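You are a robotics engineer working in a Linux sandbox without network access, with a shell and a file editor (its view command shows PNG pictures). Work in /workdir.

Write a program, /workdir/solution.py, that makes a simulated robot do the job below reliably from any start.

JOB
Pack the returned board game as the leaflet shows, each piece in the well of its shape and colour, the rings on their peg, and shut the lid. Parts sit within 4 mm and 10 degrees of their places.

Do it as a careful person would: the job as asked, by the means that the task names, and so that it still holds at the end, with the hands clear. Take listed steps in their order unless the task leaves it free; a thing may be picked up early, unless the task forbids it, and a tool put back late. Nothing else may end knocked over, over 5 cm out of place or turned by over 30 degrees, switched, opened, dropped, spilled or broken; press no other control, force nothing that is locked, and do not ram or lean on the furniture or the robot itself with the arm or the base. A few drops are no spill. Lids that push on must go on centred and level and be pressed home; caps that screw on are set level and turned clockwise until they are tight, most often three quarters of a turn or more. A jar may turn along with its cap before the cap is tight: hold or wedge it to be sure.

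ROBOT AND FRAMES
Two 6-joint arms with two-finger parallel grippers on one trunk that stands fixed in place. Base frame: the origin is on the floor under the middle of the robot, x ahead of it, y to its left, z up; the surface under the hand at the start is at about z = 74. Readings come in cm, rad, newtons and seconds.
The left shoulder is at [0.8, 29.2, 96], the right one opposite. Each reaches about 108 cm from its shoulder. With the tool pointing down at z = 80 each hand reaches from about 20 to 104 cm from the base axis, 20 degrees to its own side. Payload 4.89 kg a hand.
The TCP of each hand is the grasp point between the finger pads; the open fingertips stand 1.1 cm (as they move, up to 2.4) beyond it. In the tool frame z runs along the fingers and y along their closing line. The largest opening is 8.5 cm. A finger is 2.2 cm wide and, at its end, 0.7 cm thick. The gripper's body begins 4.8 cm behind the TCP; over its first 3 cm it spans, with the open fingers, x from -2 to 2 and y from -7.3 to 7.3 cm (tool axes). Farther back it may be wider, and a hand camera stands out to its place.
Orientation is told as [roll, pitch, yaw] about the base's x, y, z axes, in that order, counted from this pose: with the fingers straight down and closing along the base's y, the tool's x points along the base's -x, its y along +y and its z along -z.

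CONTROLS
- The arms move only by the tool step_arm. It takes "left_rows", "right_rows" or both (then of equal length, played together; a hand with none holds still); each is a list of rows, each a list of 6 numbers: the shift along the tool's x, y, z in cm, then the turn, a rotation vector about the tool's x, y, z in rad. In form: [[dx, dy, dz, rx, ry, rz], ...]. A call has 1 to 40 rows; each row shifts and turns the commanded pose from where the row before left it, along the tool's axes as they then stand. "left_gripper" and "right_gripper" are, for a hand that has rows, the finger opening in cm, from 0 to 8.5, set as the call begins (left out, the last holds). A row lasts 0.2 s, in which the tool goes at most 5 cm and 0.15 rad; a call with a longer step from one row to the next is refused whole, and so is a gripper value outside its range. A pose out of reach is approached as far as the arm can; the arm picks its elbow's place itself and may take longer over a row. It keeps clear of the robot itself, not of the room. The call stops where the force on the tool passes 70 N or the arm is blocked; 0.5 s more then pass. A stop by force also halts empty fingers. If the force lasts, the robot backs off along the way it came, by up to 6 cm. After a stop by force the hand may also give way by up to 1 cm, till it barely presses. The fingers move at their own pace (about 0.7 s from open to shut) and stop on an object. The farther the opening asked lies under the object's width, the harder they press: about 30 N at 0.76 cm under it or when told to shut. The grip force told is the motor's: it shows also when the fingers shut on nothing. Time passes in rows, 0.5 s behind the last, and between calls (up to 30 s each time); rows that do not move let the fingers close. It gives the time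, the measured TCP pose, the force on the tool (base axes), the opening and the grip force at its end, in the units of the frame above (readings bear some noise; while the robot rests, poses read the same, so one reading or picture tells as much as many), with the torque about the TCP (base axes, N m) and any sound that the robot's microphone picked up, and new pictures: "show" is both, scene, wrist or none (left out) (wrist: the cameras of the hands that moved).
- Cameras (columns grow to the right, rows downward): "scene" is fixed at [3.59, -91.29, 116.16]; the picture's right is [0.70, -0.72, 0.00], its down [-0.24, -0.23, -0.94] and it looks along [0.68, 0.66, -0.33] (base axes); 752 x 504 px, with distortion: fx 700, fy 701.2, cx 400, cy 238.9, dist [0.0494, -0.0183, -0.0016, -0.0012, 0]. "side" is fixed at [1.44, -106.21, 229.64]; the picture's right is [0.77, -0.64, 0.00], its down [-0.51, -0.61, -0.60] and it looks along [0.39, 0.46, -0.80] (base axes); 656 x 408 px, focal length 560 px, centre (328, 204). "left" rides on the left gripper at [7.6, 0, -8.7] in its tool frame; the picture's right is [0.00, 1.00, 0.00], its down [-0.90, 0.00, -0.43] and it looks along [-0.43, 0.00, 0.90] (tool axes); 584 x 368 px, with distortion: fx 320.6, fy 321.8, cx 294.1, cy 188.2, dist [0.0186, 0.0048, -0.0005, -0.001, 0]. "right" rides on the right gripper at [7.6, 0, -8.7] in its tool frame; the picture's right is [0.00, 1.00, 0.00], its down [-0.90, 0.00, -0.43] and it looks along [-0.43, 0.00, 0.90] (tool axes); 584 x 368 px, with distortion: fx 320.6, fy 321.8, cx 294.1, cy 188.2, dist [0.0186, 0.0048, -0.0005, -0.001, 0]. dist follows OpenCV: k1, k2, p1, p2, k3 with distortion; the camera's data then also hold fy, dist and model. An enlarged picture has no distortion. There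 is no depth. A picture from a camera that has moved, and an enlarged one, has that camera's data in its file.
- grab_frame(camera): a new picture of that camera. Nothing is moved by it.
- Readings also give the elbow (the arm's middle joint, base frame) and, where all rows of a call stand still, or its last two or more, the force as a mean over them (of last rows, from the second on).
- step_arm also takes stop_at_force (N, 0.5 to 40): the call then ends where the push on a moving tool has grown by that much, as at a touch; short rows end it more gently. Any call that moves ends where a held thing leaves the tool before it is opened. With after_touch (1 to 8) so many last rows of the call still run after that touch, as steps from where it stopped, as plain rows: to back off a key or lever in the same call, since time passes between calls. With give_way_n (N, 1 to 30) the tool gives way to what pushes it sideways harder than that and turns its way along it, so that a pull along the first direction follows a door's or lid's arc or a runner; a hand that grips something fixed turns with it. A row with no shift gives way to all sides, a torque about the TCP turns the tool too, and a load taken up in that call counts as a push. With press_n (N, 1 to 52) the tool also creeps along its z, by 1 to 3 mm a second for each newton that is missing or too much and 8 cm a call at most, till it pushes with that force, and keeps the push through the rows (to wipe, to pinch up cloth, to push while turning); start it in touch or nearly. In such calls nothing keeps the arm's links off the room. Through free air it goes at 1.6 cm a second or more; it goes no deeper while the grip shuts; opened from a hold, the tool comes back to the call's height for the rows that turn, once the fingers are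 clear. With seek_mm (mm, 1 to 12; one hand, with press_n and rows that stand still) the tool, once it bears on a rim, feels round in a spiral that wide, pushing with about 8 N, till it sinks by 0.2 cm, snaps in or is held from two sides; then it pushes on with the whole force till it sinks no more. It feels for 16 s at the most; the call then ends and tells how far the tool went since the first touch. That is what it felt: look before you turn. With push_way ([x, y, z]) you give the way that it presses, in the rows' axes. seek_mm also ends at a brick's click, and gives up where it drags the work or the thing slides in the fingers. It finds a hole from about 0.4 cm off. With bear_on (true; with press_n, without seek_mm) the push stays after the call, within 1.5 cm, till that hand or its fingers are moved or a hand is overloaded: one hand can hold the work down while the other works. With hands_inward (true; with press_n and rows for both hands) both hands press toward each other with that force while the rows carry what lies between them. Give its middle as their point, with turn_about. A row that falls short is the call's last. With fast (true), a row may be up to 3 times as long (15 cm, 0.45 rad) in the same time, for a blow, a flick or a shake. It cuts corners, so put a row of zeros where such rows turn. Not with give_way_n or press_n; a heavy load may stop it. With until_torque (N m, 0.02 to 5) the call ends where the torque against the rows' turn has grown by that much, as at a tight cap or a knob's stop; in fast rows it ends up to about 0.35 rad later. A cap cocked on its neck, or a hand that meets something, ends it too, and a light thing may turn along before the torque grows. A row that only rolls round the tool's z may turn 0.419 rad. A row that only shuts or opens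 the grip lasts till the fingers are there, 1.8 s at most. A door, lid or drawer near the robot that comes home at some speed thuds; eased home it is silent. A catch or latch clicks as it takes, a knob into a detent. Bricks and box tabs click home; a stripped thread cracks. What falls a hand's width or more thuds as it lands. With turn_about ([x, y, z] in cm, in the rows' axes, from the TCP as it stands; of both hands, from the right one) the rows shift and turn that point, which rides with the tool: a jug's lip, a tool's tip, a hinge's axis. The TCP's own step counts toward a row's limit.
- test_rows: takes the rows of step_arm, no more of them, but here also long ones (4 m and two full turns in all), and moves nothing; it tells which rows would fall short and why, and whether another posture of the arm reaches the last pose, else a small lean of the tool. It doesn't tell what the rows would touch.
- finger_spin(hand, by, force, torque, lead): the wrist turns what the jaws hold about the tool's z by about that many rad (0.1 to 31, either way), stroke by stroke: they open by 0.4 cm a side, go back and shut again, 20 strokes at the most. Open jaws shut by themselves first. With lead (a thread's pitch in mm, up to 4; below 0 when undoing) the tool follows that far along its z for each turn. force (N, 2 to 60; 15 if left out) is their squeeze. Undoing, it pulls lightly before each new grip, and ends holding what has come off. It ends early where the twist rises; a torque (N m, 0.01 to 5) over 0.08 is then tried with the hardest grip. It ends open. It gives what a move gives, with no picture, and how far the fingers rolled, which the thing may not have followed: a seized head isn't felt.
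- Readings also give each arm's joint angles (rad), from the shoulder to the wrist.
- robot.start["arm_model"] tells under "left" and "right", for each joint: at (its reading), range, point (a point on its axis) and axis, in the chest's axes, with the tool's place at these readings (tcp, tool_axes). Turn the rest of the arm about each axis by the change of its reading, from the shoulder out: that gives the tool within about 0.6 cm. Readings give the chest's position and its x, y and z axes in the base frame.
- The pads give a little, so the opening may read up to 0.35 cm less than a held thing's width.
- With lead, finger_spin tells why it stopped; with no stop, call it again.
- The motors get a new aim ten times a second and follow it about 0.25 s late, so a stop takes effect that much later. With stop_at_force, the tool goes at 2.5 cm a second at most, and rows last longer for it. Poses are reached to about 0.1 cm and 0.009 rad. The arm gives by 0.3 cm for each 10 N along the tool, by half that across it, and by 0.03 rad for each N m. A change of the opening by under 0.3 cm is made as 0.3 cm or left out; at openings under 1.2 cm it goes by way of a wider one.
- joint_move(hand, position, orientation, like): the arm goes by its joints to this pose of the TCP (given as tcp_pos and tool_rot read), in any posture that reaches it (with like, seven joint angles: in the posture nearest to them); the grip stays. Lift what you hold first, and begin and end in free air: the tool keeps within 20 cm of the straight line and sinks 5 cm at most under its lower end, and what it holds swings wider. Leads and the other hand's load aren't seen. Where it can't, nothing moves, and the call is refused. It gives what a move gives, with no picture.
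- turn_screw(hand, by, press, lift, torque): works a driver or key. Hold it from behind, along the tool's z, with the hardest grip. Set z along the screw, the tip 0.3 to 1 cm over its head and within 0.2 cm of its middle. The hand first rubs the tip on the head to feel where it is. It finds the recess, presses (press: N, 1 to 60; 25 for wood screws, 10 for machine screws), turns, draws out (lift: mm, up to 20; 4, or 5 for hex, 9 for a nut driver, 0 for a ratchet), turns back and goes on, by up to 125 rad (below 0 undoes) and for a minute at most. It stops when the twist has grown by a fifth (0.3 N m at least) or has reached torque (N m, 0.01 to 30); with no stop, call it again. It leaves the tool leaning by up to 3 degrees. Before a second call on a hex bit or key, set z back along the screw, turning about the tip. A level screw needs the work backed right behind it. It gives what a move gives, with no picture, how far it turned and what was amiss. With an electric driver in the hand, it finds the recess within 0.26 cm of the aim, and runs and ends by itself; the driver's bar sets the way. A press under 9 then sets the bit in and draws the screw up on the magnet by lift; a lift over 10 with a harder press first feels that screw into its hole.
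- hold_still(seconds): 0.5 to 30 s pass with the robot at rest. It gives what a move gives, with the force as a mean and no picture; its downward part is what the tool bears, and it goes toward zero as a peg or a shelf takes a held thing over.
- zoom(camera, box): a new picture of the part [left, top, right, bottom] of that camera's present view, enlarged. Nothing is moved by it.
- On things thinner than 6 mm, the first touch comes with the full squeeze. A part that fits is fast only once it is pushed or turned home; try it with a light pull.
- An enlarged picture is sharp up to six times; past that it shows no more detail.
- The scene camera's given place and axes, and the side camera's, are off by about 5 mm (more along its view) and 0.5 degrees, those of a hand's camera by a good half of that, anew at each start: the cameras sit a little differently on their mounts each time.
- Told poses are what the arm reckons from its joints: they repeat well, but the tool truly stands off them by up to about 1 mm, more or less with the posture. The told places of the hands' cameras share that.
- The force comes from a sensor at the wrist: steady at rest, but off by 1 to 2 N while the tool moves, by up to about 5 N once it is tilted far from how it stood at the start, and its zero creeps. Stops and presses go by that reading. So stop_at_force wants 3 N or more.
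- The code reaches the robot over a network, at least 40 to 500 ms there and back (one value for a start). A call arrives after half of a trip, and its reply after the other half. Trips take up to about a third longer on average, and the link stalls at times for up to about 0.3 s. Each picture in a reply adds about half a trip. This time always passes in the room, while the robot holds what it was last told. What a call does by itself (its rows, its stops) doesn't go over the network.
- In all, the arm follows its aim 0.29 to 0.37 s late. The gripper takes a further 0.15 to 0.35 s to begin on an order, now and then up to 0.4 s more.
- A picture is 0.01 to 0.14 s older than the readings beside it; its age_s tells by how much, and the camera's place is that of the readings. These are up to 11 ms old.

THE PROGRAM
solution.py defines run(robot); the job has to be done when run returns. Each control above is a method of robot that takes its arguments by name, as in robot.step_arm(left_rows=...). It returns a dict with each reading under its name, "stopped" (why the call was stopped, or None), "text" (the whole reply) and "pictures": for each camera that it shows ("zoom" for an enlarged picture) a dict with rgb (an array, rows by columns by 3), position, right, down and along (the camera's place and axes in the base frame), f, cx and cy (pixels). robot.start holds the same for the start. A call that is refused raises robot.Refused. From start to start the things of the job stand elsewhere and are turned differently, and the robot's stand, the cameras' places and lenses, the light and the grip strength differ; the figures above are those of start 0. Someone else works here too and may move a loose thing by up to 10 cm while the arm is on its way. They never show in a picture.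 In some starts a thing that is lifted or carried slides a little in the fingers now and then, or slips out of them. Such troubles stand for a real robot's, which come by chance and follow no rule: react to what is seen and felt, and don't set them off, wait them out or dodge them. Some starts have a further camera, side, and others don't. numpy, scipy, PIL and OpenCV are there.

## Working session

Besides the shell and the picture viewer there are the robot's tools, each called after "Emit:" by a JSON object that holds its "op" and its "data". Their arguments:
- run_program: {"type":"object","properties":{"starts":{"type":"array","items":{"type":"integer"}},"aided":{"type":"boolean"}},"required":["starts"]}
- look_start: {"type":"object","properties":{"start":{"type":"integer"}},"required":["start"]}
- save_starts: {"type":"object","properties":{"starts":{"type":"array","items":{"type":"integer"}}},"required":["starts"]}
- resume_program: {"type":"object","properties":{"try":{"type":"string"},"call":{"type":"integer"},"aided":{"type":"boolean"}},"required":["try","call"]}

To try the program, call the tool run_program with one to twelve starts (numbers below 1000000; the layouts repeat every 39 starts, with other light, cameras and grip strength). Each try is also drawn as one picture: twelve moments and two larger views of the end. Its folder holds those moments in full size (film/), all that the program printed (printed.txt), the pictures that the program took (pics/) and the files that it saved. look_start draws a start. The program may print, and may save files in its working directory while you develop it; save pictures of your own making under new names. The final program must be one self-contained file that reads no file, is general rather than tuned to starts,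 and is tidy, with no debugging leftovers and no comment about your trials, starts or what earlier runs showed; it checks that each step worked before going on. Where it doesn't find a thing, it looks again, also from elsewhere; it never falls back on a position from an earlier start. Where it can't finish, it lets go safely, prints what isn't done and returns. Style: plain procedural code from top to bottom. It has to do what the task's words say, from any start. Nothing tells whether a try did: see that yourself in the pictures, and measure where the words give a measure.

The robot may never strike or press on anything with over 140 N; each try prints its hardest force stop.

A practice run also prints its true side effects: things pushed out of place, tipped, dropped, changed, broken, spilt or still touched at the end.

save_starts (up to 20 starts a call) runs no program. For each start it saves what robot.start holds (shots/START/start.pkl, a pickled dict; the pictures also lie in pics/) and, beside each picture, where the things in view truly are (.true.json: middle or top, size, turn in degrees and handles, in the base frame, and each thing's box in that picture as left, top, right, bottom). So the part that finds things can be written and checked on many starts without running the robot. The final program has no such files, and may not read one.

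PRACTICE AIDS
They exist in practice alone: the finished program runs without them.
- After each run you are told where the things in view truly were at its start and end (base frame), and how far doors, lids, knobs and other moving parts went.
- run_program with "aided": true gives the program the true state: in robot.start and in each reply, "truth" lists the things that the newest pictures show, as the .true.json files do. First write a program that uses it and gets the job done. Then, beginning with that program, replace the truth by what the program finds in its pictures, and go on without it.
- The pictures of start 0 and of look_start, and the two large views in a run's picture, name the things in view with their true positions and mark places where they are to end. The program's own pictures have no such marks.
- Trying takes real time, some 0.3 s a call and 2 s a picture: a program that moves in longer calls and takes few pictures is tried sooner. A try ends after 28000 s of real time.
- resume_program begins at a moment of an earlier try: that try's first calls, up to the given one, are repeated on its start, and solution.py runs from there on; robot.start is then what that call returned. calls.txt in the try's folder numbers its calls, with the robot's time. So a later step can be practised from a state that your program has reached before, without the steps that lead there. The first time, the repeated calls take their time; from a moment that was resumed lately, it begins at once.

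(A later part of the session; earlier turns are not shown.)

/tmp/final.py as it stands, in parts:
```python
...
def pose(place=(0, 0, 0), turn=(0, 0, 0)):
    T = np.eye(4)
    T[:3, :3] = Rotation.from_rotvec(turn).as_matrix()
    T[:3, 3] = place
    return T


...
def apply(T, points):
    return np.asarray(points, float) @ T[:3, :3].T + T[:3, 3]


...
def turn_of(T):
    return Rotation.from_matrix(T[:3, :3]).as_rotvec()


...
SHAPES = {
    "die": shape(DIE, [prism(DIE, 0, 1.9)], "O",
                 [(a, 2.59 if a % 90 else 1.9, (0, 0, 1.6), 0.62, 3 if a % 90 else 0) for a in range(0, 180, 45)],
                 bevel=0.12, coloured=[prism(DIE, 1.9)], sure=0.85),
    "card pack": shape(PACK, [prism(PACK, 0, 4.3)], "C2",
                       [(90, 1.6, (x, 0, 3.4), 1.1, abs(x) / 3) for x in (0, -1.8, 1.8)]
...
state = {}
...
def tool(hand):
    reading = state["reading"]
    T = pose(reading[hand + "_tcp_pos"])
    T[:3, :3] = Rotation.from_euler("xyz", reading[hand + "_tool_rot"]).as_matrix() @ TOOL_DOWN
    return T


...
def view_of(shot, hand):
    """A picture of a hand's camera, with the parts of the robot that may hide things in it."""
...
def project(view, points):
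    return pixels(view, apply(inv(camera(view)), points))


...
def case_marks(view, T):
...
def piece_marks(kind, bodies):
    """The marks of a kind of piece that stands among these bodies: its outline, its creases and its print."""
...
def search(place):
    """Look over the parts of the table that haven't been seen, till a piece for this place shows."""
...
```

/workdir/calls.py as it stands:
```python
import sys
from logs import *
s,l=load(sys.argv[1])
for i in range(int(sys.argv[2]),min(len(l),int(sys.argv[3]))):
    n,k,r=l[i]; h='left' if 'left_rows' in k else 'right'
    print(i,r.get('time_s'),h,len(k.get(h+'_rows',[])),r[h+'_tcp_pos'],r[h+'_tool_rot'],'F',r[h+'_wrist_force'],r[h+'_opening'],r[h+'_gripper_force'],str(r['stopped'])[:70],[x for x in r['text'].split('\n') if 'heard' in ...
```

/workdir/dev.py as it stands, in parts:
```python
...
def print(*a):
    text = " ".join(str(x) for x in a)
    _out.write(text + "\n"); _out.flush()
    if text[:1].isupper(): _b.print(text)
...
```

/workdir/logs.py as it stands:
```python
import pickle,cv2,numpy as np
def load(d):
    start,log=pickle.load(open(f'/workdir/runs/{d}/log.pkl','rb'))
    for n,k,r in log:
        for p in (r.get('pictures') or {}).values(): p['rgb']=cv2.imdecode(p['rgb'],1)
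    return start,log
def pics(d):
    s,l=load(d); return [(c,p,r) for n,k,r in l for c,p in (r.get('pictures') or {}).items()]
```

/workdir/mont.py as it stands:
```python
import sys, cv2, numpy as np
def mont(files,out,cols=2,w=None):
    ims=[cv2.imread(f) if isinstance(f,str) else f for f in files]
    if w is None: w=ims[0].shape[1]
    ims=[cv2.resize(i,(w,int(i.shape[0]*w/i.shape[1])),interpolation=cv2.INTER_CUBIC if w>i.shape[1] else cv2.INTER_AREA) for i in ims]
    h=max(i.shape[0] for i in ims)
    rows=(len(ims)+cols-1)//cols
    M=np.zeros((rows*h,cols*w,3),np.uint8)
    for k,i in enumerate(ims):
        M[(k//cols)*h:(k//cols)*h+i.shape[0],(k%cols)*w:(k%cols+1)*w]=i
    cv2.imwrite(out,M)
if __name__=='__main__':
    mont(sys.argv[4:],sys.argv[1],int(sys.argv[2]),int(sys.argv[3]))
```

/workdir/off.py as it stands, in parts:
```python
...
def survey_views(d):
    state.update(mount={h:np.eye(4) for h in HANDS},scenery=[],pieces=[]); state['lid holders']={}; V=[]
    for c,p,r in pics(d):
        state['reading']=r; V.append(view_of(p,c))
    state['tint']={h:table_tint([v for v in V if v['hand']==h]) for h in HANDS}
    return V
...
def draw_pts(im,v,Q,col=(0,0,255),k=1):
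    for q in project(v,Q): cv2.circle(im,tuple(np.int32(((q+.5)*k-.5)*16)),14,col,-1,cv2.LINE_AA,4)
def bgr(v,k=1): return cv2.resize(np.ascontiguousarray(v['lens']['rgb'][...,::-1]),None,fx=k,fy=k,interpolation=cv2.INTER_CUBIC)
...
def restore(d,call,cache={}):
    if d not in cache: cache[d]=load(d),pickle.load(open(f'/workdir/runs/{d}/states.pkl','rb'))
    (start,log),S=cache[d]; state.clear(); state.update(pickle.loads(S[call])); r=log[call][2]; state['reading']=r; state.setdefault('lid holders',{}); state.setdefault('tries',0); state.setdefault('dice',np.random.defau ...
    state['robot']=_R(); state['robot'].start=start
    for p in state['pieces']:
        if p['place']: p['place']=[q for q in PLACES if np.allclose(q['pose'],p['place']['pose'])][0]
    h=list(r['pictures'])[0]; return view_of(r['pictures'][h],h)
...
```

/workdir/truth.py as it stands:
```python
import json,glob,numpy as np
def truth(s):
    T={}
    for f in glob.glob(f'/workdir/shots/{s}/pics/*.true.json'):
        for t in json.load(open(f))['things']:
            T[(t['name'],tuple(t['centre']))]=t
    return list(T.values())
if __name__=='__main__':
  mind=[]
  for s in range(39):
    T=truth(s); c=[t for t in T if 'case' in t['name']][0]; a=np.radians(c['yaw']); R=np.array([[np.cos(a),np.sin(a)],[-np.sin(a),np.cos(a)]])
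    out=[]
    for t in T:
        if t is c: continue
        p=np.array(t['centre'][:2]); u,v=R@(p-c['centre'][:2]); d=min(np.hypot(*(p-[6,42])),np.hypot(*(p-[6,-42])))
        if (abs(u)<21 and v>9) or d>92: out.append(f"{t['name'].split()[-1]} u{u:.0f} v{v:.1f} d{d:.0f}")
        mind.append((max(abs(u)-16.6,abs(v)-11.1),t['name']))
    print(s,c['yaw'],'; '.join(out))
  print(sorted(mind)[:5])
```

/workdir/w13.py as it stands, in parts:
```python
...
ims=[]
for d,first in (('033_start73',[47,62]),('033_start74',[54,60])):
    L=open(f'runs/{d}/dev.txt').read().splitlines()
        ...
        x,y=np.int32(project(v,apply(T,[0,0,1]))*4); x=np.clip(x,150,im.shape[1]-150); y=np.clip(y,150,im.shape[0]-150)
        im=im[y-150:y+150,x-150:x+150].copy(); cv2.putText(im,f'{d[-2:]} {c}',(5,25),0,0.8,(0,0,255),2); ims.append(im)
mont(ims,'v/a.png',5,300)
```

View /workdir/v/a.png

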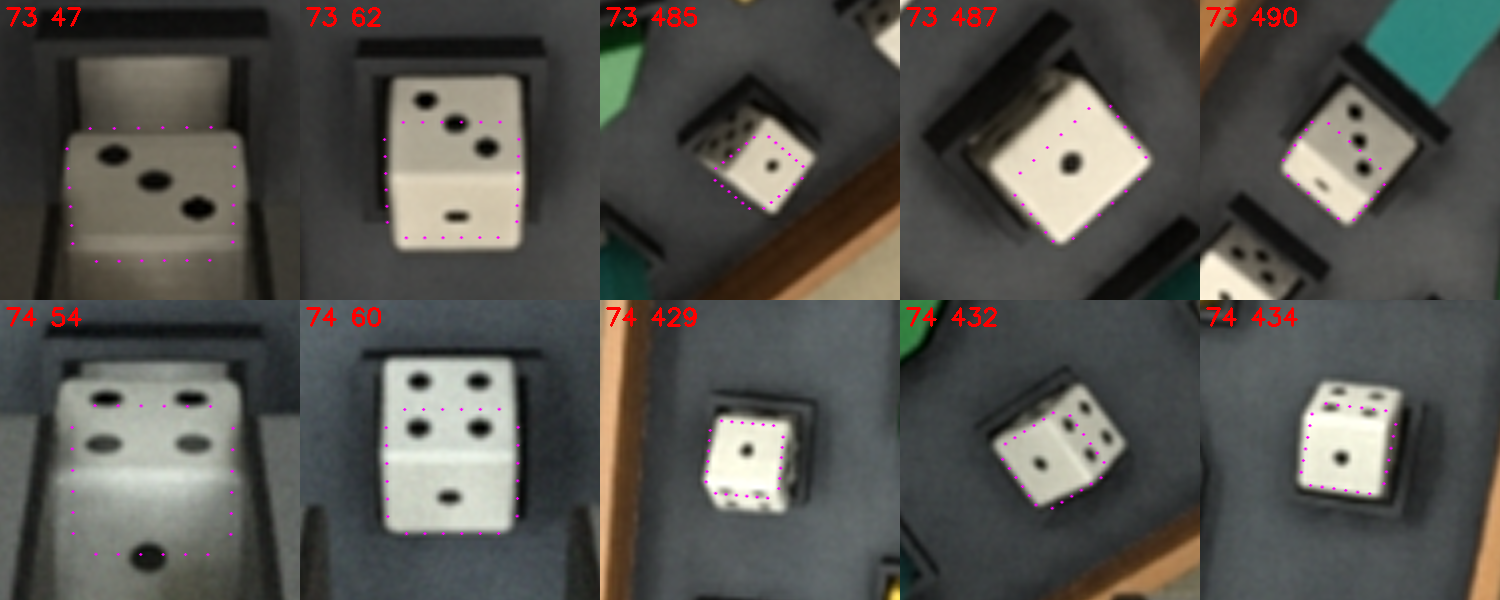

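```bash
cd /workdir && cat src/p4b.py src/p6.py
```

```text
def covers(piece=None):
    return things(piece) + lid_bodies() + case_bodies(TRAY[1:])


def evidence(views, colour, cells):
    """For each view and cell, how much speaks for a coloured and for a bare part of an unknown piece of this colour.

    It runs from -1 to 1, and is 0 out of sight. In the dark case a die shows by its lightness, the timer by its posts.
    """
    alike = [body_of(piece) for piece in state["pieces"] if colour in ("white", "black", piece["colour"])]
    alike += state["scenery"] + case_bodies([solid(prism(grown(outline, 0.1), 0, FLOOR))
                                             for own, outline in WELLS if own == colour])
    if colour in ("red", "orange", "yellow", "black"):
        alike += case_bodies(WALLS + [POST]) + lid_bodies()
    weights = []
    for view in views:
        masks, known = colours(view), painted(view, alike)
        shown, inside = masks[colour], painted(view, case_bodies([solid(prism(INNER, FLOOR, WALL))]))
        if colour == "white":
            shown = np.where(inside, masks["light"], shown)
        if colour == "black":
            shown, known = masks["dark"] | inside & masks["grey"], known | inside
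        own = np.where(shown, np.where(known, 0.25, 1), -1)
        bare = inside * (2 * masks["posts"] - 1) if colour == "black" else np.interp(own, [-1, 0.25, 1], [0.3, 0, -1])
        both = sample(np.float32(np.dstack([own, bare])), project(view, cells).reshape(-1, 40, 2)).reshape(-1, 2)
        weights.append(both.T * in_sight(view, cells, covers()))
    return np.array(weights)


def taken_up(cells):
    """Which cells lie well inside something else, or beyond the table."""
    bodies = case_bodies(WALLS + TRAY[:1]) + lid_bodies() + [body_of(piece) for piece in state["pieces"]]
    taken = (cells[:, 2] < TABLE - 0.2) | (outside(state["top"], cells) > 2)
    for body in bodies:
        near = ((cells > body["corners"].min(0)) & (cells < body["corners"].max(0))).all(1)
        taken[near] |= outside(body, cells[near]) < -0.2
    return taken


def plausible(kind, T):
    """Whether a piece could lie in this pose: on something, and not within another thing."""
    lowered = apply(T, SHAPES[kind]["skin"][:, :3]) - 1.2 * UP
    bearers = case_bodies(WALLS + TRAY + [POST]) + [body_of(piece) for piece in state["pieces"]]
    return ((lowered[:, 2].min() < TABLE or any(outside(body, lowered).min() < 0 for body in bearers))
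            and not taken_up(apply(T, [SHAPES[kind]["middle"]]))[0])


def fit_piece(views, piece, spread, reaches=(0.4, 0.25, 0.15)):
    """The pose near the piece's own in which its edges fit the views, and the share of them that fit."""
    T, _, support = refine(views, piece["pose"], piece_marks(piece["kind"], covers(piece)),
                           spread, reaches, pose(middle_of(piece)))
    return T, support


def settled(kind, T):
    """Of the poses that look the same as T, the most upright; made exact if it stands on the table."""
    T = max((T @ turn for turn in SHAPES[kind]["turns"]), key=lambda P: 10 * P[2, 2] + P[2, 1])
    return pose((*T[:2, 3], TABLE), yaw_of(T) * UP) if T[2, 2] > 0.985 and abs(T[2, 3] - TABLE) < 0.3 else T


def pose_near(views, kind, colour, spot, guesses):
    """The pose, any way up, in which such a piece near this spot explains the views best, and how well."""
    form, dice = SHAPES[kind], state["dice"]
    size, step = np.array([48, 48, 40]), 0.2
    origin = np.r_[spot[:2] - 24 * step, TABLE - 0.6]
    cells = origin + step * grid(*map(np.arange, size))
    weights, taken = evidence(views, colour, cells), taken_up(cells)
    rays = [unit(camera(view)[:3, 3] - spot) for view in views]
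    looks = max(2.5, sum(in_sight(view, spot[None])[0] for view in views))

    def merits(middles, turns):
        R = turns.as_matrix()
        points = (form["skin"][:, :3] - form["middle"]) @ R.transpose(0, 2, 1) + middles[:, None]
        index = np.ravel_multi_index(np.moveaxis(np.int32((points - origin) / step + 0.5), -1, 0), size, "clip")
        return 4 * (sum(((ray @ R) @ form["skin"][:, 3:].T).clip(0) * weight[np.int8(form["bare"]), index]
                        for ray, weight in zip(rays, weights)) / looks - taken[index]).mean(1)

    def merit(T):
        return merits(apply(T, [form["middle"]]), Rotation.from_matrix([T[:3, :3]]))[0]

    middles, turns = spot + 0.6 * dice.normal(size=(3000, 3)), Rotation.from_quat(dice.normal(size=(3000, 4)))
    best = np.argsort(-merits(middles, turns))[:50]
    for spread in np.geomspace(0.5, 0.05, 14):
        steps = spread * dice.normal(size=(50, 20, 6)) * (np.arange(20) > 0)[:, None]
        parents, steps = np.repeat(best, 20), steps.reshape(-1, 6)
        middles, turns = middles[parents] + steps[:, :3], Rotation.from_rotvec(steps[:, 3:]) * turns[parents]
        scores = merits(middles, turns)
        best = 20 * np.arange(50) + scores.reshape(50, 20).argmax(1)
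    starts = []
    for n in best[np.argsort(-scores[best])]:
        T = pose(middles[n], turns[n].as_rotvec()) @ pose(-form["middle"])
        if len(starts) < 8 and all(min(apart(T @ turn, known)[1] for turn in form["turns"]) > 0.3 for known in starts):
            starts.append(settled(kind, T))
    below = *middles[scores.argmax(), :2], TABLE + FLOOR * over_case(spot)
    starts += sorted((shifted(T, below) for T in rest_poses(kind, True)), key=merit)[-3:]
    starts += [T for T in guesses if norm(apply(T, form["middle"]) - spot) < 2]
    fits = [fit_piece(views, {"kind": kind, "pose": T}, (0.25, 0.25, 0.25, 0.12, 0.12, 0.12)) for T in starts]
    T, score = max(((T, (merit(T) + support) / 2 - 0.4 * (not plausible(kind, T))) for T, support in fits),
                   key=lambda pair: pair[1])
    state["fits"] = sorted([(merit(T) + support, support, T) for T, support in fits], key=lambda e: -e[0])  # DEV
    return settled(kind, T), score


def sand_down(views, T):
    """The timer's pose, turned end for end if the views show the sand at its top."""
    purities = np.zeros(2)
    for view, end in itertools.product(views, (0, 1)):
        points = apply(T, prism(polygon(8, 0.4), 0.9 + 2.2 * end, 1.3 + 2.2 * end))
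        rgb = sample(view["rgb"], project(view, points)[None]) / state["tint"][view["hand"]]
        hue, purity, _ = cv2.cvtColor(rgb, cv2.COLOR_RGB2HSV)[0].T
        purities[end] += (purity * (abs(hue - 45) < 20) * (purity < 0.65) * in_sight(view, points, covers())).sum()
    print("   sand", purities.round(1))  # DEV
    return T if purities[0] >= purities[1] else T @ pose(4.4 * UP, (np.pi, 0, 0))


def locate(views, kind, colour, aim, guesses):
    """The best pose for an unknown piece within 20 cm of the aim, on the table or in the case, and how well it fits."""
    cells = np.r_[aim[:2] - 20, TABLE + 0.5] + 0.5 * grid(range(80), range(80), range(10))
    votes = evidence(views, colour, cells).sum(0)
    votes = (votes.max(0) if colour == "black" else votes[0]).clip(0) ** 2 * ~taken_up(cells)
    votes = uniform_filter(votes.reshape(80, 80, 10), 3).ravel() / (1 + norm(cells - aim, axis=1) / 20)
    spots = []
    for _ in range(3):
        spots.append(cells[votes.argmax()])
        votes[norm((cells - spots[-1])[:, :2], axis=1) < 3] = 0
    spots[1:1] = [apply(T, SHAPES[kind]["middle"]) for T in guesses if norm(T[:3, 3] - aim) < 8]
    best = None, -9
    for spot in spots:
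        if best[1] < 0.65:
            best = max(best, pose_near(views, kind, colour, spot, guesses), key=lambda pair: pair[1])
    return (sand_down(views, best[0]), best[1]) if kind == "sand timer" else best


# ---------------------------------------------------------------- keeping track of things

EXAMINED = 99  # A piece's scale is that of the picture that it is known from, in pixels a cm.


def picture(hand):
    play_rows(hand, [tool(hand)], show="wrist")
    return view_of(state["reading"]["pictures"][hand], hand)


def belongs(piece, place):
    return (piece["kind"], piece["colour"]) == (place["kind"], place["colour"])


def loose(place=None):
    """The known pieces that lie about, or those of them that belong in this place."""
    return [piece for piece in state["pieces"]
            if piece["place"] is None and "grasp" not in piece and (place is None or belongs(piece, place))]


def filled(place):
    return any(piece["place"] is place for piece in state["pieces"])


def places_for(piece):
    return [place for place in PLACES if not filled(place) and belongs(piece, place)]


def forget(piece):
    """The piece is no longer where it was: the table round there has to be looked over again."""
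    state["pieces"] = [kept for kept in state["pieces"] if kept is not piece]
    piece["score"] = 0
    state["last seen"][piece["colour"]] = middle_of(piece)
    state["unseen"] |= norm((state["cells"] - middle_of(piece))[:, :2], axis=1) < 14


def aligned(kind, T, like):
    """Of the poses that look the same as T, the one nearest to like."""
    ways = SHAPES[kind]["ways"]
    turn = inv(T) @ like
    yaw = np.arctan2(turn[1, 0] - turn[0, 1], turn[0, 0] + turn[1, 1])
    return T @ pose(turn=(yaw - (wrap(yaw, 2 * np.pi / ways) if ways < 24 else 0)) * UP)


def plain(view, points):
    """At which of these points the view would show a piece whole and large enough."""
    eye = camera(view)[:3, 3]
    seen = (norm(points - eye, axis=1) < 54) & (unit(eye - points)[:, 2] > 0.45)
    seen[seen] = in_sight(view, points[seen], border=22) if seen.any() else False
    seen[seen] = ~hidden(eye, points[seen], view["screens"], 0.4)
    for bodies, slack in ((lid_bodies() + state["scenery"], 1.3), (case_bodies(WALLS), 0.5)):
        for chosen, more in ((seen & over_case(points), 0), (seen & ~over_case(points), slack)):
            seen[chosen] = ~hidden(eye, points[chosen], bodies, more)
    return seen


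def coloured_share(view, piece):
    """How much of the spot where the piece should show has its colour."""
    corners = apply(piece["pose"], SHAPES[piece["kind"]]["coloured"][-1])
    points = (corners + corners.mean(0)) / 2
    return sample(np.float32(colours(view)[piece["colour"]]), project(view, points)[None]).mean()


def notice(view):
    """Bring what is known of the loose pieces up to date."""
    wanted = {place["colour"] for place in PLACES if not filled(place)}
    fresh = []
    for new in sorted((piece for colour in wanted for piece in sightings(view, colour, colour in state["last seen"])),
                      key=lambda piece: -piece["score"]):
        near = [old for old in state["pieces"] if norm(middle_of(old) - middle_of(new)) < 2.4]
        if any(old is piece for old in near for piece in fresh) or any("grasp" in old for old in near):
            continue
        if not near:
            state["pieces"].append(new)
        elif new["score"] * new["scale"] > 0.6 * near[0]["score"] * near[0]["scale"]:
            near[0].update(new, pose=aligned(new["kind"], new["pose"], near[0]["pose"]))
        fresh.append(near[0] if near else new)
    for piece in loose():
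        if (not any(piece is seen for seen in fresh) and standing(piece) and plain(view, middle_of(piece)[None])[0]
                and not hidden(camera(view)[:3, 3], middle_of(piece)[None], things(piece), 0.5)[0]
                and coloured_share(view, piece) < 0.25 and fit_piece([view], piece, STANDING)[1] < 0.5):
            forget(piece)
    state["unseen"] &= ~plain(view, state["cells"])
    return fresh


def move_case(T):
    for piece in state["pieces"]:
        if piece["place"]:
            piece["pose"] = T @ inv(state["case"]) @ piece["pose"]
    state["case"] = T


def follow_case(view):
    """Fit the case to the view. If the view shows that it is no longer about there, it counts as lost."""
    if len(case_marks(view, state["case"])) < 45:
        return
    T, _, support = refine([view], state["case"], case_marks, (0.3, 0.3, 0, 0, 0, 0.01), (0.5, 0.3, 0.2, 0.12))
    first = support  # DEV
    for x, y, yaw in grid((0, -1.2, 1.2), (0, -1.2, 1.2), (0, -0.07, 0.07)) if support < 0.6 else ():
        moved, _, share = refine([view], state["case"] @ pose((x, y, 0), yaw * UP), case_marks,
                                 (0.8, 0.8, 0, 0, 0, 0.05), (0.8, 0.5, 0.3, 0.2, 0.12))
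        if share > max(0.55, support + 0.1):
            T, support = moved, share
    print("   case", len(case_marks(view, T)), round(support, 2), (T - state["case"])[:2, 3].round(2), round(first, 2))  # DEV
    state["case lost"] = support < 0.42
    if not state["case lost"]:
        move_case(T)


def imagined(hand, T):
    """The view that this hand's camera would have from this tool pose, with open fingers."""
    lens = state["robot"].start["pictures"][hand]
    return {"hand": hand, "lens": lens, "told": T @ EYE, "size": np.array(lens["rgb"].shape[1::-1]),
            "screens": [placed(body, T) for body in gripper(WIDEST)[0]]}


def vantages(aim, points, distances=(28, 38, 48)):
    """Hands and tool poses from which the aim is in plain view; first those that also show most of the points."""
    leans = np.linspace(-0.8, 0.8, 5)
    turned = tools_at(grid([0], [0], [0], leans, leans, np.arange(8) * np.pi / 4))
    tools = np.concatenate([turned] * len(distances))
    tools[:, :3, 3] = aim - np.concatenate([turned[:, :3, :3] @ (EYE[:3, 3] + far * EYE[:3, 2]) for far in distances])
    points = np.vstack([aim, points])
    near = [body_of(piece) for piece in state["pieces"] if norm(middle_of(piece) - aim) < 7]
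    found = []
    for hand in free_hands():
        ways = span(stances_of(hand, tool(hand)[None]), stances_of(hand, tools))
        clear = (clearance(hand, tools, WIDEST, obstacles(hand)) > 1.2) & (tools[:, 2, 3] > CARRY + 3)
        for T, way in zip(tools[clear], ways[clear]):
            eye, seen = apply(T, EYE[:3, 3]), plain(imagined(hand, T), points)
            if seen[0]:
                seen &= ~hidden(eye, points, near)
                found.append((seen.mean() * unit(eye - aim)[2] / (way + 150), hand, T))
    return [(hand, T) for _, hand, T in sorted(found, key=lambda entry: -entry[0])]


def view_from(choices):
    """A picture from one of these vantages, or None."""
    for hand, T in choices[:15:5]:
        if go(hand, T, WIDEST):
            return picture(hand)
    return None


def close_views(aim, points, count, hands=HANDS, before=()):
    """So many pictures of the aim from near by, each from another side and with the hand turned another way."""
    choices = [(hand, T) for hand, T in vantages(aim, points, (24, 31)) if hand in hands]
    views = list(before)
    for _ in range(count):
        for view in views:
            ray = unit(camera(view)[:3, 3] - aim)
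            choices = [(hand, T) for hand, T in choices if unit(apply(T, EYE[:3, 3]) - aim) @ ray < 0.93
                       and apart(T @ EYE, camera(view))[1] > 0.7]
        views += filter(None, [view_from(choices)])
    return views[len(before):]


def seek_case():
    """Find the case again from farther off."""
    aim = apply(state["case"], UP)
    views = list(filter(None, [view_from(vantages(aim, apply(state["case"], prism(INNER, 1)), (45,)))]))
    views += close_views(aim, apply(state["case"], prism(INNER, 1)), 2, before=views)
    old = state["case"]
    find_case(views)
    new, _, support = refine(views, state["case"], case_marks, ON_TABLE, (0.5, 0.3, 0.2, 0.12))
    state["case"], state["case lost"] = old, False
    print("   sought", round(support, 2), (new - old)[:2, 3].round(2))  # DEV
    if support > 0.45:
        move_case(new)


def seats(place):
    """The poses in which a piece sits in this place."""
    ways = SHAPES[place["kind"]]["ways"]
    return [state["case"] @ place["pose"] @ pose(turn=2 * np.pi * n / ways * UP) for n in range(ways)]


def sits_in(place, T):
    """Whether a piece in this pose is home in the place."""
    error = inv(state["case"] @ place["pose"]) @ aligned(place["kind"], T, state["case"])
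    length = np.ptp(SHAPES[place["kind"]]["outline"][:, 0])
    return (norm(error[:2, 3]) < 0.38 and abs(error[2, 3]) < 0.28 and norm(turn_of(error)) < 0.18
            and norm(error[2, :2]) < 0.55 / length)


def examine(kind, colour, aim, views=()):
    """Look round the aim from several sides for a piece that may lie any way, on the table or in the case.

    Tells whether it was found; then it is added to the known pieces.
    """
    piece = {"kind": kind, "colour": colour, "score": 0, "place": None}
    views, aim = list(views), np.r_[aim[:2], TABLE + 2]
    for count, radius in ((3, 7), (2, 1.5)):
        views += close_views(aim, aim + prism(polygon(12, radius), -0.3, 0.7), count, before=views)
        if not views:
            return False
        for view in views[-count:]:
            follow_case(view)
        T, score = locate(views, kind, colour, aim, [state["case"] @ place["pose"] for place in places_for(piece)])
        piece.update(pose=T, score=score)
        print("   examine", kind, colour, len(views), round(float(score), 2), apply(inv(state["case"]), middle_of(piece)).round(1), round(np.degrees(np.arccos(min(1, T[2, 2])))))  # DEV
        if score < 0.35:
            break
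        aim = middle_of(piece)
    if score < 0.45:
        return False
    for place in places_for(piece):
        if sits_in(place, T):
            piece.update(place=place, pose=state["case"] @ place["pose"])
    piece["scale"] = 10 if standing(piece) else EXAMINED
    state["pieces"].append(piece)
    return True


def examine_again(piece, views=()):
    forget(piece)
    return examine(piece["kind"], piece["colour"], middle_of(piece), views)


def search(place):
    """Look over the parts of the table that haven't been seen, till a piece for this place shows."""
    cells = state["cells"]
    solids = state["scenery"] + case_bodies([solid(prism(OUTER, 0, WALL))])
    open_table = np.min([outside(body, cells) for body in solids], 0) > 1
    open_table &= ~hidden(cells.mean(0) + 999 * UP, cells, lid_bodies(), -2)
    start = state["last seen"].get(place["colour"], apply(state["case"], (0, 18, 0)))
    tried = np.zeros(len(cells), bool)
    for _ in range(16):
        points = cells[state["unseen"] & open_table & ~tried]
        if loose(place) or not len(points):
            break
        points = points[np.argsort(norm(points - start, axis=1))][:150]
        view = view_from(vantages(points[0], points))
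        print("   search", place["kind"], points[0], len(points), view and view["hand"])  # DEV
        tried |= norm(cells - points[0], axis=1) < (4.5 if view else 7)
        if view:
            notice(view)
    return bool(loose(place))


def overview(shift):
    """Pictures of the whole table from high above, by both hands' cameras."""
    for hand in HANDS:
        glide(hand, shifted(tool(hand), UP * (112 - tool(hand)[2, 3])))
    glide("right", shifted(home("right"), 6 * UP))
    views = []
    for hand in HANDS:
        s = side(hand)
        for stance in ([62, 4 * s, 112, 0, 0.1, 0], [84, 46 * s, 112, 0.1 * s, 0, -0.9 * s],
                       [66, 40 * s, 112, 0, -0.12, 0], [60, 38 * s, 112, 0, 0.1, 0]):
            glide(hand, shifted(tools_at(stance)[0], (-shift, -shift * s, 0)))
            views.append(picture(hand))
        state["tint"][hand] = table_tint(views[-4:])
        glide(hand, home(hand))
    return views


def survey():
    """Find the case, its lid, the other things and the pieces. Tells whether the case was found."""
    for shift in (0, 6, 3):
        views = overview(shift)
        if find_case(views) > 0.35:
            break
    else:
        return False
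    for hand in HANDS:
        calibrate(hand, [view for view in views if view["hand"] == hand])
    state["lid"] = state["open"] = measure_lid(views, np.radians(np.arange(90, 131, 8)))[0]
    state["scenery"], state["top"] = find_scenery(views), find_top(views)
    cells = grid(np.arange(40, 135, 2), np.arange(-90, 90, 2), [TABLE + 1])
    state["cells"] = cells[outside(state["top"], cells) < -1]
    state["unseen"] = np.ones(len(state["cells"]), bool)
    for hand in HANDS:
        own = [view for view in views if view["hand"] == hand]
        own += close_views(apply(state["case"], (0, -2, 1)), apply(state["case"], prism(INNER, 2)), 3, [hand])
        calibrate(hand, own)
        print("calibrated", hand, len(own), state["mount"][hand][:3, 3].round(2))  # DEV
    for view in views:
        notice(view)
    state["first case"] = state["case"]
    return True
```

```bash
cd /workdir && python3 - <<'EOF'
import glob,re,collections,numpy as np
D=collections.defaultdict(list); big=[]
for f in sorted(glob.glob('runs/025_*/dev.txt')+glob.glob('runs/033_*/dev.txt')):
    kind=None; slid=0; pitch=0
    for l in open(f):
        m=re.match(r'(\w+) ([a-z ]+) [\d.]+$',l)
        if m and not l.startswith(' '): kind=m[2]
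        if l.startswith('   take'): slid=pitch=0
        if l.startswith('   load'):
            v=[float(x) for x in re.findall(r'-?\d+\.\d*',l)]; slid+=v[4]; pitch+=v[6]
        if l.startswith('   down'):
            z=[float(x) for x in re.findall(r'-?\d+\.\d*',l)][-1]; D[kind].append(z)
            if abs(slid)>0.25 or abs(pitch)>0.06 or (kind!='ring' and (z>0.15 or z<-0.3)): big.append((f[9:16],kind,round(slid,2),round(pitch,2),z))
for k,v in D.items(): print(k,len(v),np.percentile(v,[0,5,25,50,75,95,100]).round(2))
for b in big: print(*b,end=' | ')
EOF
```

```text
die 60 [-0.44 -0.26 -0.02  0.    0.29  0.82  1.19]
card pack 48 [-0.06 -0.05 -0.02 -0.01  0.01  0.03  0.07]
boat 97 [-0.29 -0.1  -0.03 -0.01  0.    0.03  0.67]
sand timer 25 [-0.04 -0.04 -0.02 -0.01  0.02  0.26  0.47]
ring 79 [-0.09 -0.05 -0.01  0.    0.02  1.91  3.51]
island 72 [-0.15 -0.03 -0.01  0.    0.01  0.02  0.04]
beacon 113 [-0.19 -0.04 -0.02  0.    0.02  0.89  0.91]
start60 ring -0.29 0.0 1.91 | start60 ring -0.27 0.0 1.96 | start61 die 0.64 0.0 0.16 | start61 beacon 0.32 0.02 -0.19 | start61 die 0.37 0.0 -0.44 | start63 boat 0.31 -0.01 0.67 | start63 boat 0.31 -0.01 0.04 | start64 die 0.25 0.08 -0.16 | start66 die -0.3 -0.05 0.34 | start66 card pack 0.31 -0.02 0.02 | start66 boat 0.35 -0.05 -0.04 | start67 die 0.65 0.01 0.11 | start67 die 0.31 0.05 -0.26 | start67 die -0.23 -0.05 0.37 | start68 boat 0.3 -0.03 -0.03 | start68 boat 0.54 -0.04 -0.08 | start68 island 0.46 0.0 -0.02 | start68 beacon 0.28 0.01 -0.19 | start69 die 0.31 -0.07 0.4 | start70 die 0.3 0.06 -0.24 | start70 sand timer 0.37 0.01 0.47 | start70 sand timer 0.35 0.01 0.32 | start70 island 0.29 0.02 -0.02 | start70 island 0.36 -0.01 -0.15 | start72 die -0.24 0.07 0.82 | start72 die 0.25 0.08 -0.18 | start73 die 0.35 -0.04 0.46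 | start73 die 0.35 -0.04 0.44 | start73 beacon 0.0 0.0 0.57 | start74 die 0.95 -0.18 -0.31 | start75 die 0.0 0.0 0.59 | start76 die -0.15 0.03 0.87 | start76 die 0.31 0.05 -0.15 | start77 die 0.31 -0.01 0.53 | start77 die -0.22 -0.08 1.01 | start77 die 0.29 -0.04 -0.29 | start77 boat 0.28 0.01 -0.26 | start79 die 0.22 -0.06 0.6 | start79 die 0.32 -0.03 0.29 | start79 die 0.37 0.0 0.44 | start79 die 0.37 0.0 -0.18 | start79 boat 0.32 0.0 -0.28 | start79 beacon 0.01 0.0 0.67 | start79 beacon 0.02 0.0 0.9 | start79 beacon 0.03 0.0 0.91 | start79 beacon 0.03 0.0 0.9 | start79 beacon 0.03 0.0 0.9 | start79 beacon 0.01 0.0 0.89 | start79 beacon 0.02 0.0 0.9 | start79 beacon 0.03 0.0 0.89 | start79 beacon 0.04 0.0 0.87 | start79 beacon 0.05 0.0 0.87 | start79 beacon 0.01 0.0 0.87 | start79 beacon 0.02 0.0 0.86 | start79 beacon 0.03 0.0 0.85 | start79 beacon 0.03 0.0 0.84 | start79 beacon 0.03 0.0 0.86 | start79 beacon 0.0 0.0 0.52 | start80 boat 0.26 0.01 -0.29 | start82 die -0.42 0.03 1.19 | start82 card pack 0.43 -0.01 0.07 | start82 boat 0.45 0.02 -0.06 | start82 beacon 0.32 0.02 -0.03 | start83 die 0.35 0.02 0.46 | start83 die 0.45 -0.13 0.3 | 
```

```bash
cd /workdir && export OMP_NUM_THREADS=1; cat > w14.py <<'EOF'
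exec(open('off.py').read())
import re,os
# collects every in-hand picture with its state
out=[]
for d in sorted(os.listdir('runs')):
    if d[:3] not in ('025','033'): continue
    L=open(f'runs/{d}/dev.txt').read().splitlines(); n=0
    for i,l in enumerate(L):
        if l.startswith('   take'): n=0; nominal=None
        if l.startswith('   load'):
            c=int(re.search(r'call (\d+)',L[i-1])[1]); v=restore(d,c); p=state['load'][v['hand']]
            if n==0: nominal=p['grasp'].copy()
            s={k:state[k] for k in ('mount','tint','case','lid','reading')}; s['reading']={k:x for k,x in s['reading'].items() if k not in('pictures','text')}
            shot=dict(v['lens']); shot['rgb']=cv2.imencode('.png',shot['rgb'])[1]
            out.append(dict(run=d,call=c,n=n,kind=p['kind'],colour=p['colour'],grasp=p['grasp'].copy(),nominal=nominal,state=pickle.loads(pickle.dumps(s)),shot=shot,hand=v['hand'],line=l)); n+=1
    restore.__defaults__[0].clear()
pickle.dump(out,open('inhand.pkl','wb')); print(len(out))
EOF
python3 w14.py; cat > ih.py <<'EOF'
exec(open('off.py').read())
IH=pickle.load(open('inhand.pkl','rb'))
def ih_view(e):
    state.clear(); state.update(e['state']); state.update(pieces=[],scenery=[]); state['lid holders']={}
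    shot=dict(e['shot']); shot['rgb']=cv2.imdecode(shot['rgb'],1); return view_of(shot,e['hand'])
def ih_crop(e,v,poses,k=3,half=42):
    im=bgr(v,k)
    for T,col in poses:
        m=piece_marks(e['kind'],[])(v,T)
        if len(m): draw_pts(im,v,apply(T,m[:,:3]),col,k)
    x,y=np.int32(project(v,apply(tool(e['hand'])@inv(e['nominal']),SHAPES[e['kind']]['middle']))*k); h=half*k
    im=cv2.copyMakeBorder(im,h,h,h,h,0)[y:y+2*h,x:x+2*h].copy(); cv2.putText(im,f"{e['run'][-2:]} {e['call']}",(3,14),0,0.5,(0,0,255),1); return im
EOF
cat > w15.py <<'EOF'
exec(open('ih.py').read())
ims=[]
for e in IH:
    if e['kind']=='die' and e['n']==0:
        v=ih_view(e); c=inv(e['nominal']); c[1,3]=0
        ims.append(ih_crop(e,v,[(tool(e['hand'])@c,(255,0,255))],2,44))
print(len(ims)); mont(ims,'v/a.png',9,176)
EOF
python3 w15.py
```

```text
1030
53
```

View /workdir/v/a.png

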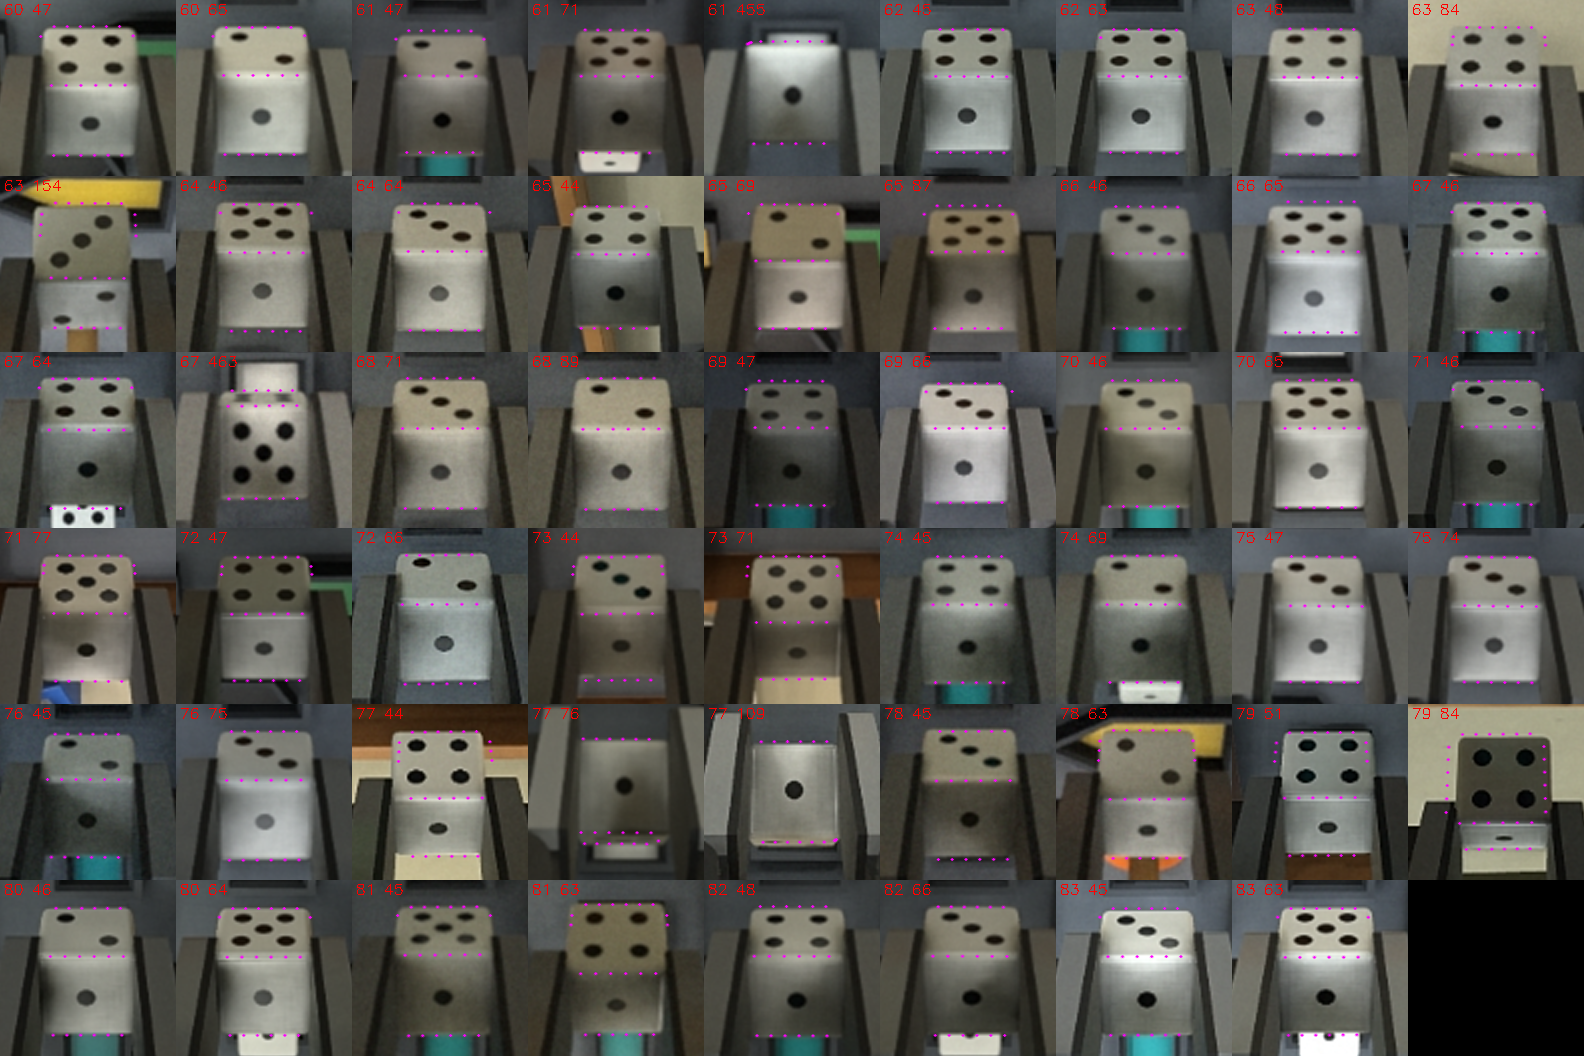

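```bash
cd /workdir && export OMP_NUM_THREADS=1; cat > w16.py <<'EOF'
exec(open('off.py').read())
ims=[]
for d,cs in (('033_start73',[44,47,53,56]),('033_start74',[45,48,51,54])):
    for c in cs:
        v=restore(d,c); h=v['hand']; p=state['load'][h]; k=4; im=bgr(v,k); T=tool(h)@inv(p['grasp'])
        m=piece_marks('die',[])(v,T); draw_pts(im,v,apply(T,m[:,:3]),(255,0,255),k)
        m=case_marks(v,state['case']); draw_pts(im,v,apply(state['case'],m[:,:3]),(0,255,255),k)
        x,y=np.int32(project(v,apply(T,[0,0,1]))*k); im=im[y-290:y+160,x-190:x+190].copy(); im=np.uint8(255*(im/255)**0.75); cv2.putText(im,f'{d[-2:]} {c}',(5,25),0,0.8,(0,0,255),2); ims.append(im)
        print(d,c,inv(p['grasp'])[:3,3].round(2),turn_of(inv(p['grasp'])@pose(turn=(np.pi,0,0))).round(2),state['mount'][h][:3,3].round(2),state['case'][:2,3].round(2))
mont(ims,'v/a.png',4,380)
EOF
python3 w16.py; python3 calls.py 033_start73 38 61
```

```text
033_start73 44 [ 0.3  -0.01  3.53] [-0.11  0.11 -1.57] [ 0.07 -0.06 -0.33] [ 82.52 -17.51]
033_start73 47 [0.13 0.05 3.89] [-0.08  0.08 -1.57] [ 0.07 -0.06 -0.33] [ 82.54 -17.55]
033_start73 53 [0.1  0.04 3.89] [-0.08  0.08 -1.57] [ 0.07 -0.06 -0.33] [ 82.52 -17.57]
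033_start73 56 [0.13 0.03 3.89] [-0.08  0.08 -1.57] [ 0.07 -0.06 -0.33] [ 82.53 -17.55]
033_start74 45 [-0.02  0.    3.43] [ 0.   -0.   -1.57] [0.06 0.07 0.1 ] [73.67  4.85]
033_start74 48 [-0.05  0.    3.43] [ 0.   -0.   -1.57] [0.06 0.07 0.1 ] [73.77  4.52]
033_start74 51 [-1.04  0.01  4.32] [ 0.15 -0.15 -1.57] [0.06 0.07 0.1 ] [73.77  4.55]
033_start74 54 [-1.    0.02  4.32] [ 0.15 -0.15 -1.57] [0.06 0.07 0.1 ] [73.77  4.53]
38 123.5 right 4 [79.88, 7.2, 83.85] [0.0, -0.138, 1.976] F [-0.5, 0.2, 0.5] 3.11 0.0 None []
39 126.2 right 10 [79.94, 7.12, 79.31] [0.0, -0.138, 1.976] F [-0.3, 0.7, 0.7] 3.11 0.0 None []
40 128.2 right 6 [79.9, 7.19, 77.55] [0.0, -0.138, 1.976] F [-0.4, 0.4, 1.3] 3.11 0.0 None []
41 130.4 right 5 [79.91, 7.17, 77.54] [0.0, -0.143, 1.976] F [-0.3, 0.5, 1.2] 1.89 18.9 None []
42 132.7 right 8 [79.92, 7.16, 83.9] [0.0, -0.143, 1.976] F [-0.3, 0.1, 0.2] 1.89 18.4 None []
43 135.9 right 12 [89.6, -11.77, 83.91] [0.0, -0.14, 1.59] F [-0.7, 0.5, 0.5] 1.89 18.4 None []
44 136.9 right 1 [89.6, -11.76, 83.92] [0.0, -0.14, 1.59] F [-0.8, 0.8, 0.5] 1.89 17.7 None []
45 138.5 right 3 [89.68, -11.89, 84.18] [0.002, -0.103, 1.59] F [-0.4, 0.4, 0.4] 1.89 18.4 None []
46 140.8 right 8 [89.65, -11.89, 80.41] [-0.002, -0.095, 1.581] F [-0.2, 0.3, 0.6] 1.89 18.4 None []
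47 141.8 right 1 [89.65, -11.89, 80.44] [-0.002, -0.095, 1.581] F [0.0, 0.5, 0.7] 1.89 18.5 None []
48 143.5 right 4 [89.69, -11.95, 79.77] [-0.002, -0.094, 1.59] F [-0.5, 0.1, 0.9] 1.89 18.2 None []
49 144.6 right 2 [89.73, -11.97, 79.68] [0.001, -0.103, 1.59] F [-0.3, 0.2, 0.9] 1.89 18.5 None []
50 147.0 right 12 [89.71, -11.96, 78.94] [0.001, -0.103, 1.59] F [-0.3, 0.1, 1.4] 1.89 18.7 stopped in row 9 (right hand): the force on the tool changed by as muc []
51 149.1 right 7 [89.67, -11.96, 84.15] [0.001, -0.103, 1.59] F [-0.5, 0.3, 0.1] 1.89 18.7 None []
52 150.5 right 3 [89.67, -11.96, 84.15] [0.001, -0.103, 1.59] F [-0.3, 0.3, 0.2] 1.89 18.7 None []
53 151.5 right 1 [89.67, -11.96, 84.14] [0.001, -0.103, 1.59] F [-0.4, 0.2, -0.1] 1.89 18.8 None []
54 153.0 right 3 [89.72, -11.84, 84.2] [0.001, -0.103, 1.59] F [-0.4, -0.2, 0.4] 1.89 18.4 None []
55 155.4 right 8 [89.6, -11.88, 80.45] [-0.01, -0.1, 1.592] F [0.1, 0.3, 0.9] 1.89 18.6 None []
56 156.3 right 1 [89.58, -11.89, 80.45] [-0.01, -0.1, 1.592] F [0.0, 0.4, 0.9] 1.89 18.6 None []
57 158.2 right 5 [89.69, -11.92, 79.89] [-0.002, -0.094, 1.581] F [-0.4, 0.1, 0.8] 1.89 18.7 None []
58 159.6 right 3 [89.67, -11.98, 79.61] [0.002, -0.103, 1.59] F [-0.3, 0.2, 0.7] 1.89 18.5 None []
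59 161.7 right 11 [89.67, -11.98, 78.91] [0.002, -0.103, 1.59] F [-0.4, -0.1, 1.6] 1.89 18.8 stopped in row 8 (right hand): the force on the tool changed by as muc []
60 163.6 right 5 [89.67, -11.98, 78.91] [0.002, -0.103, 1.59] F [-0.5, -0.1, 1.0] 2.42 0.1 None []
```

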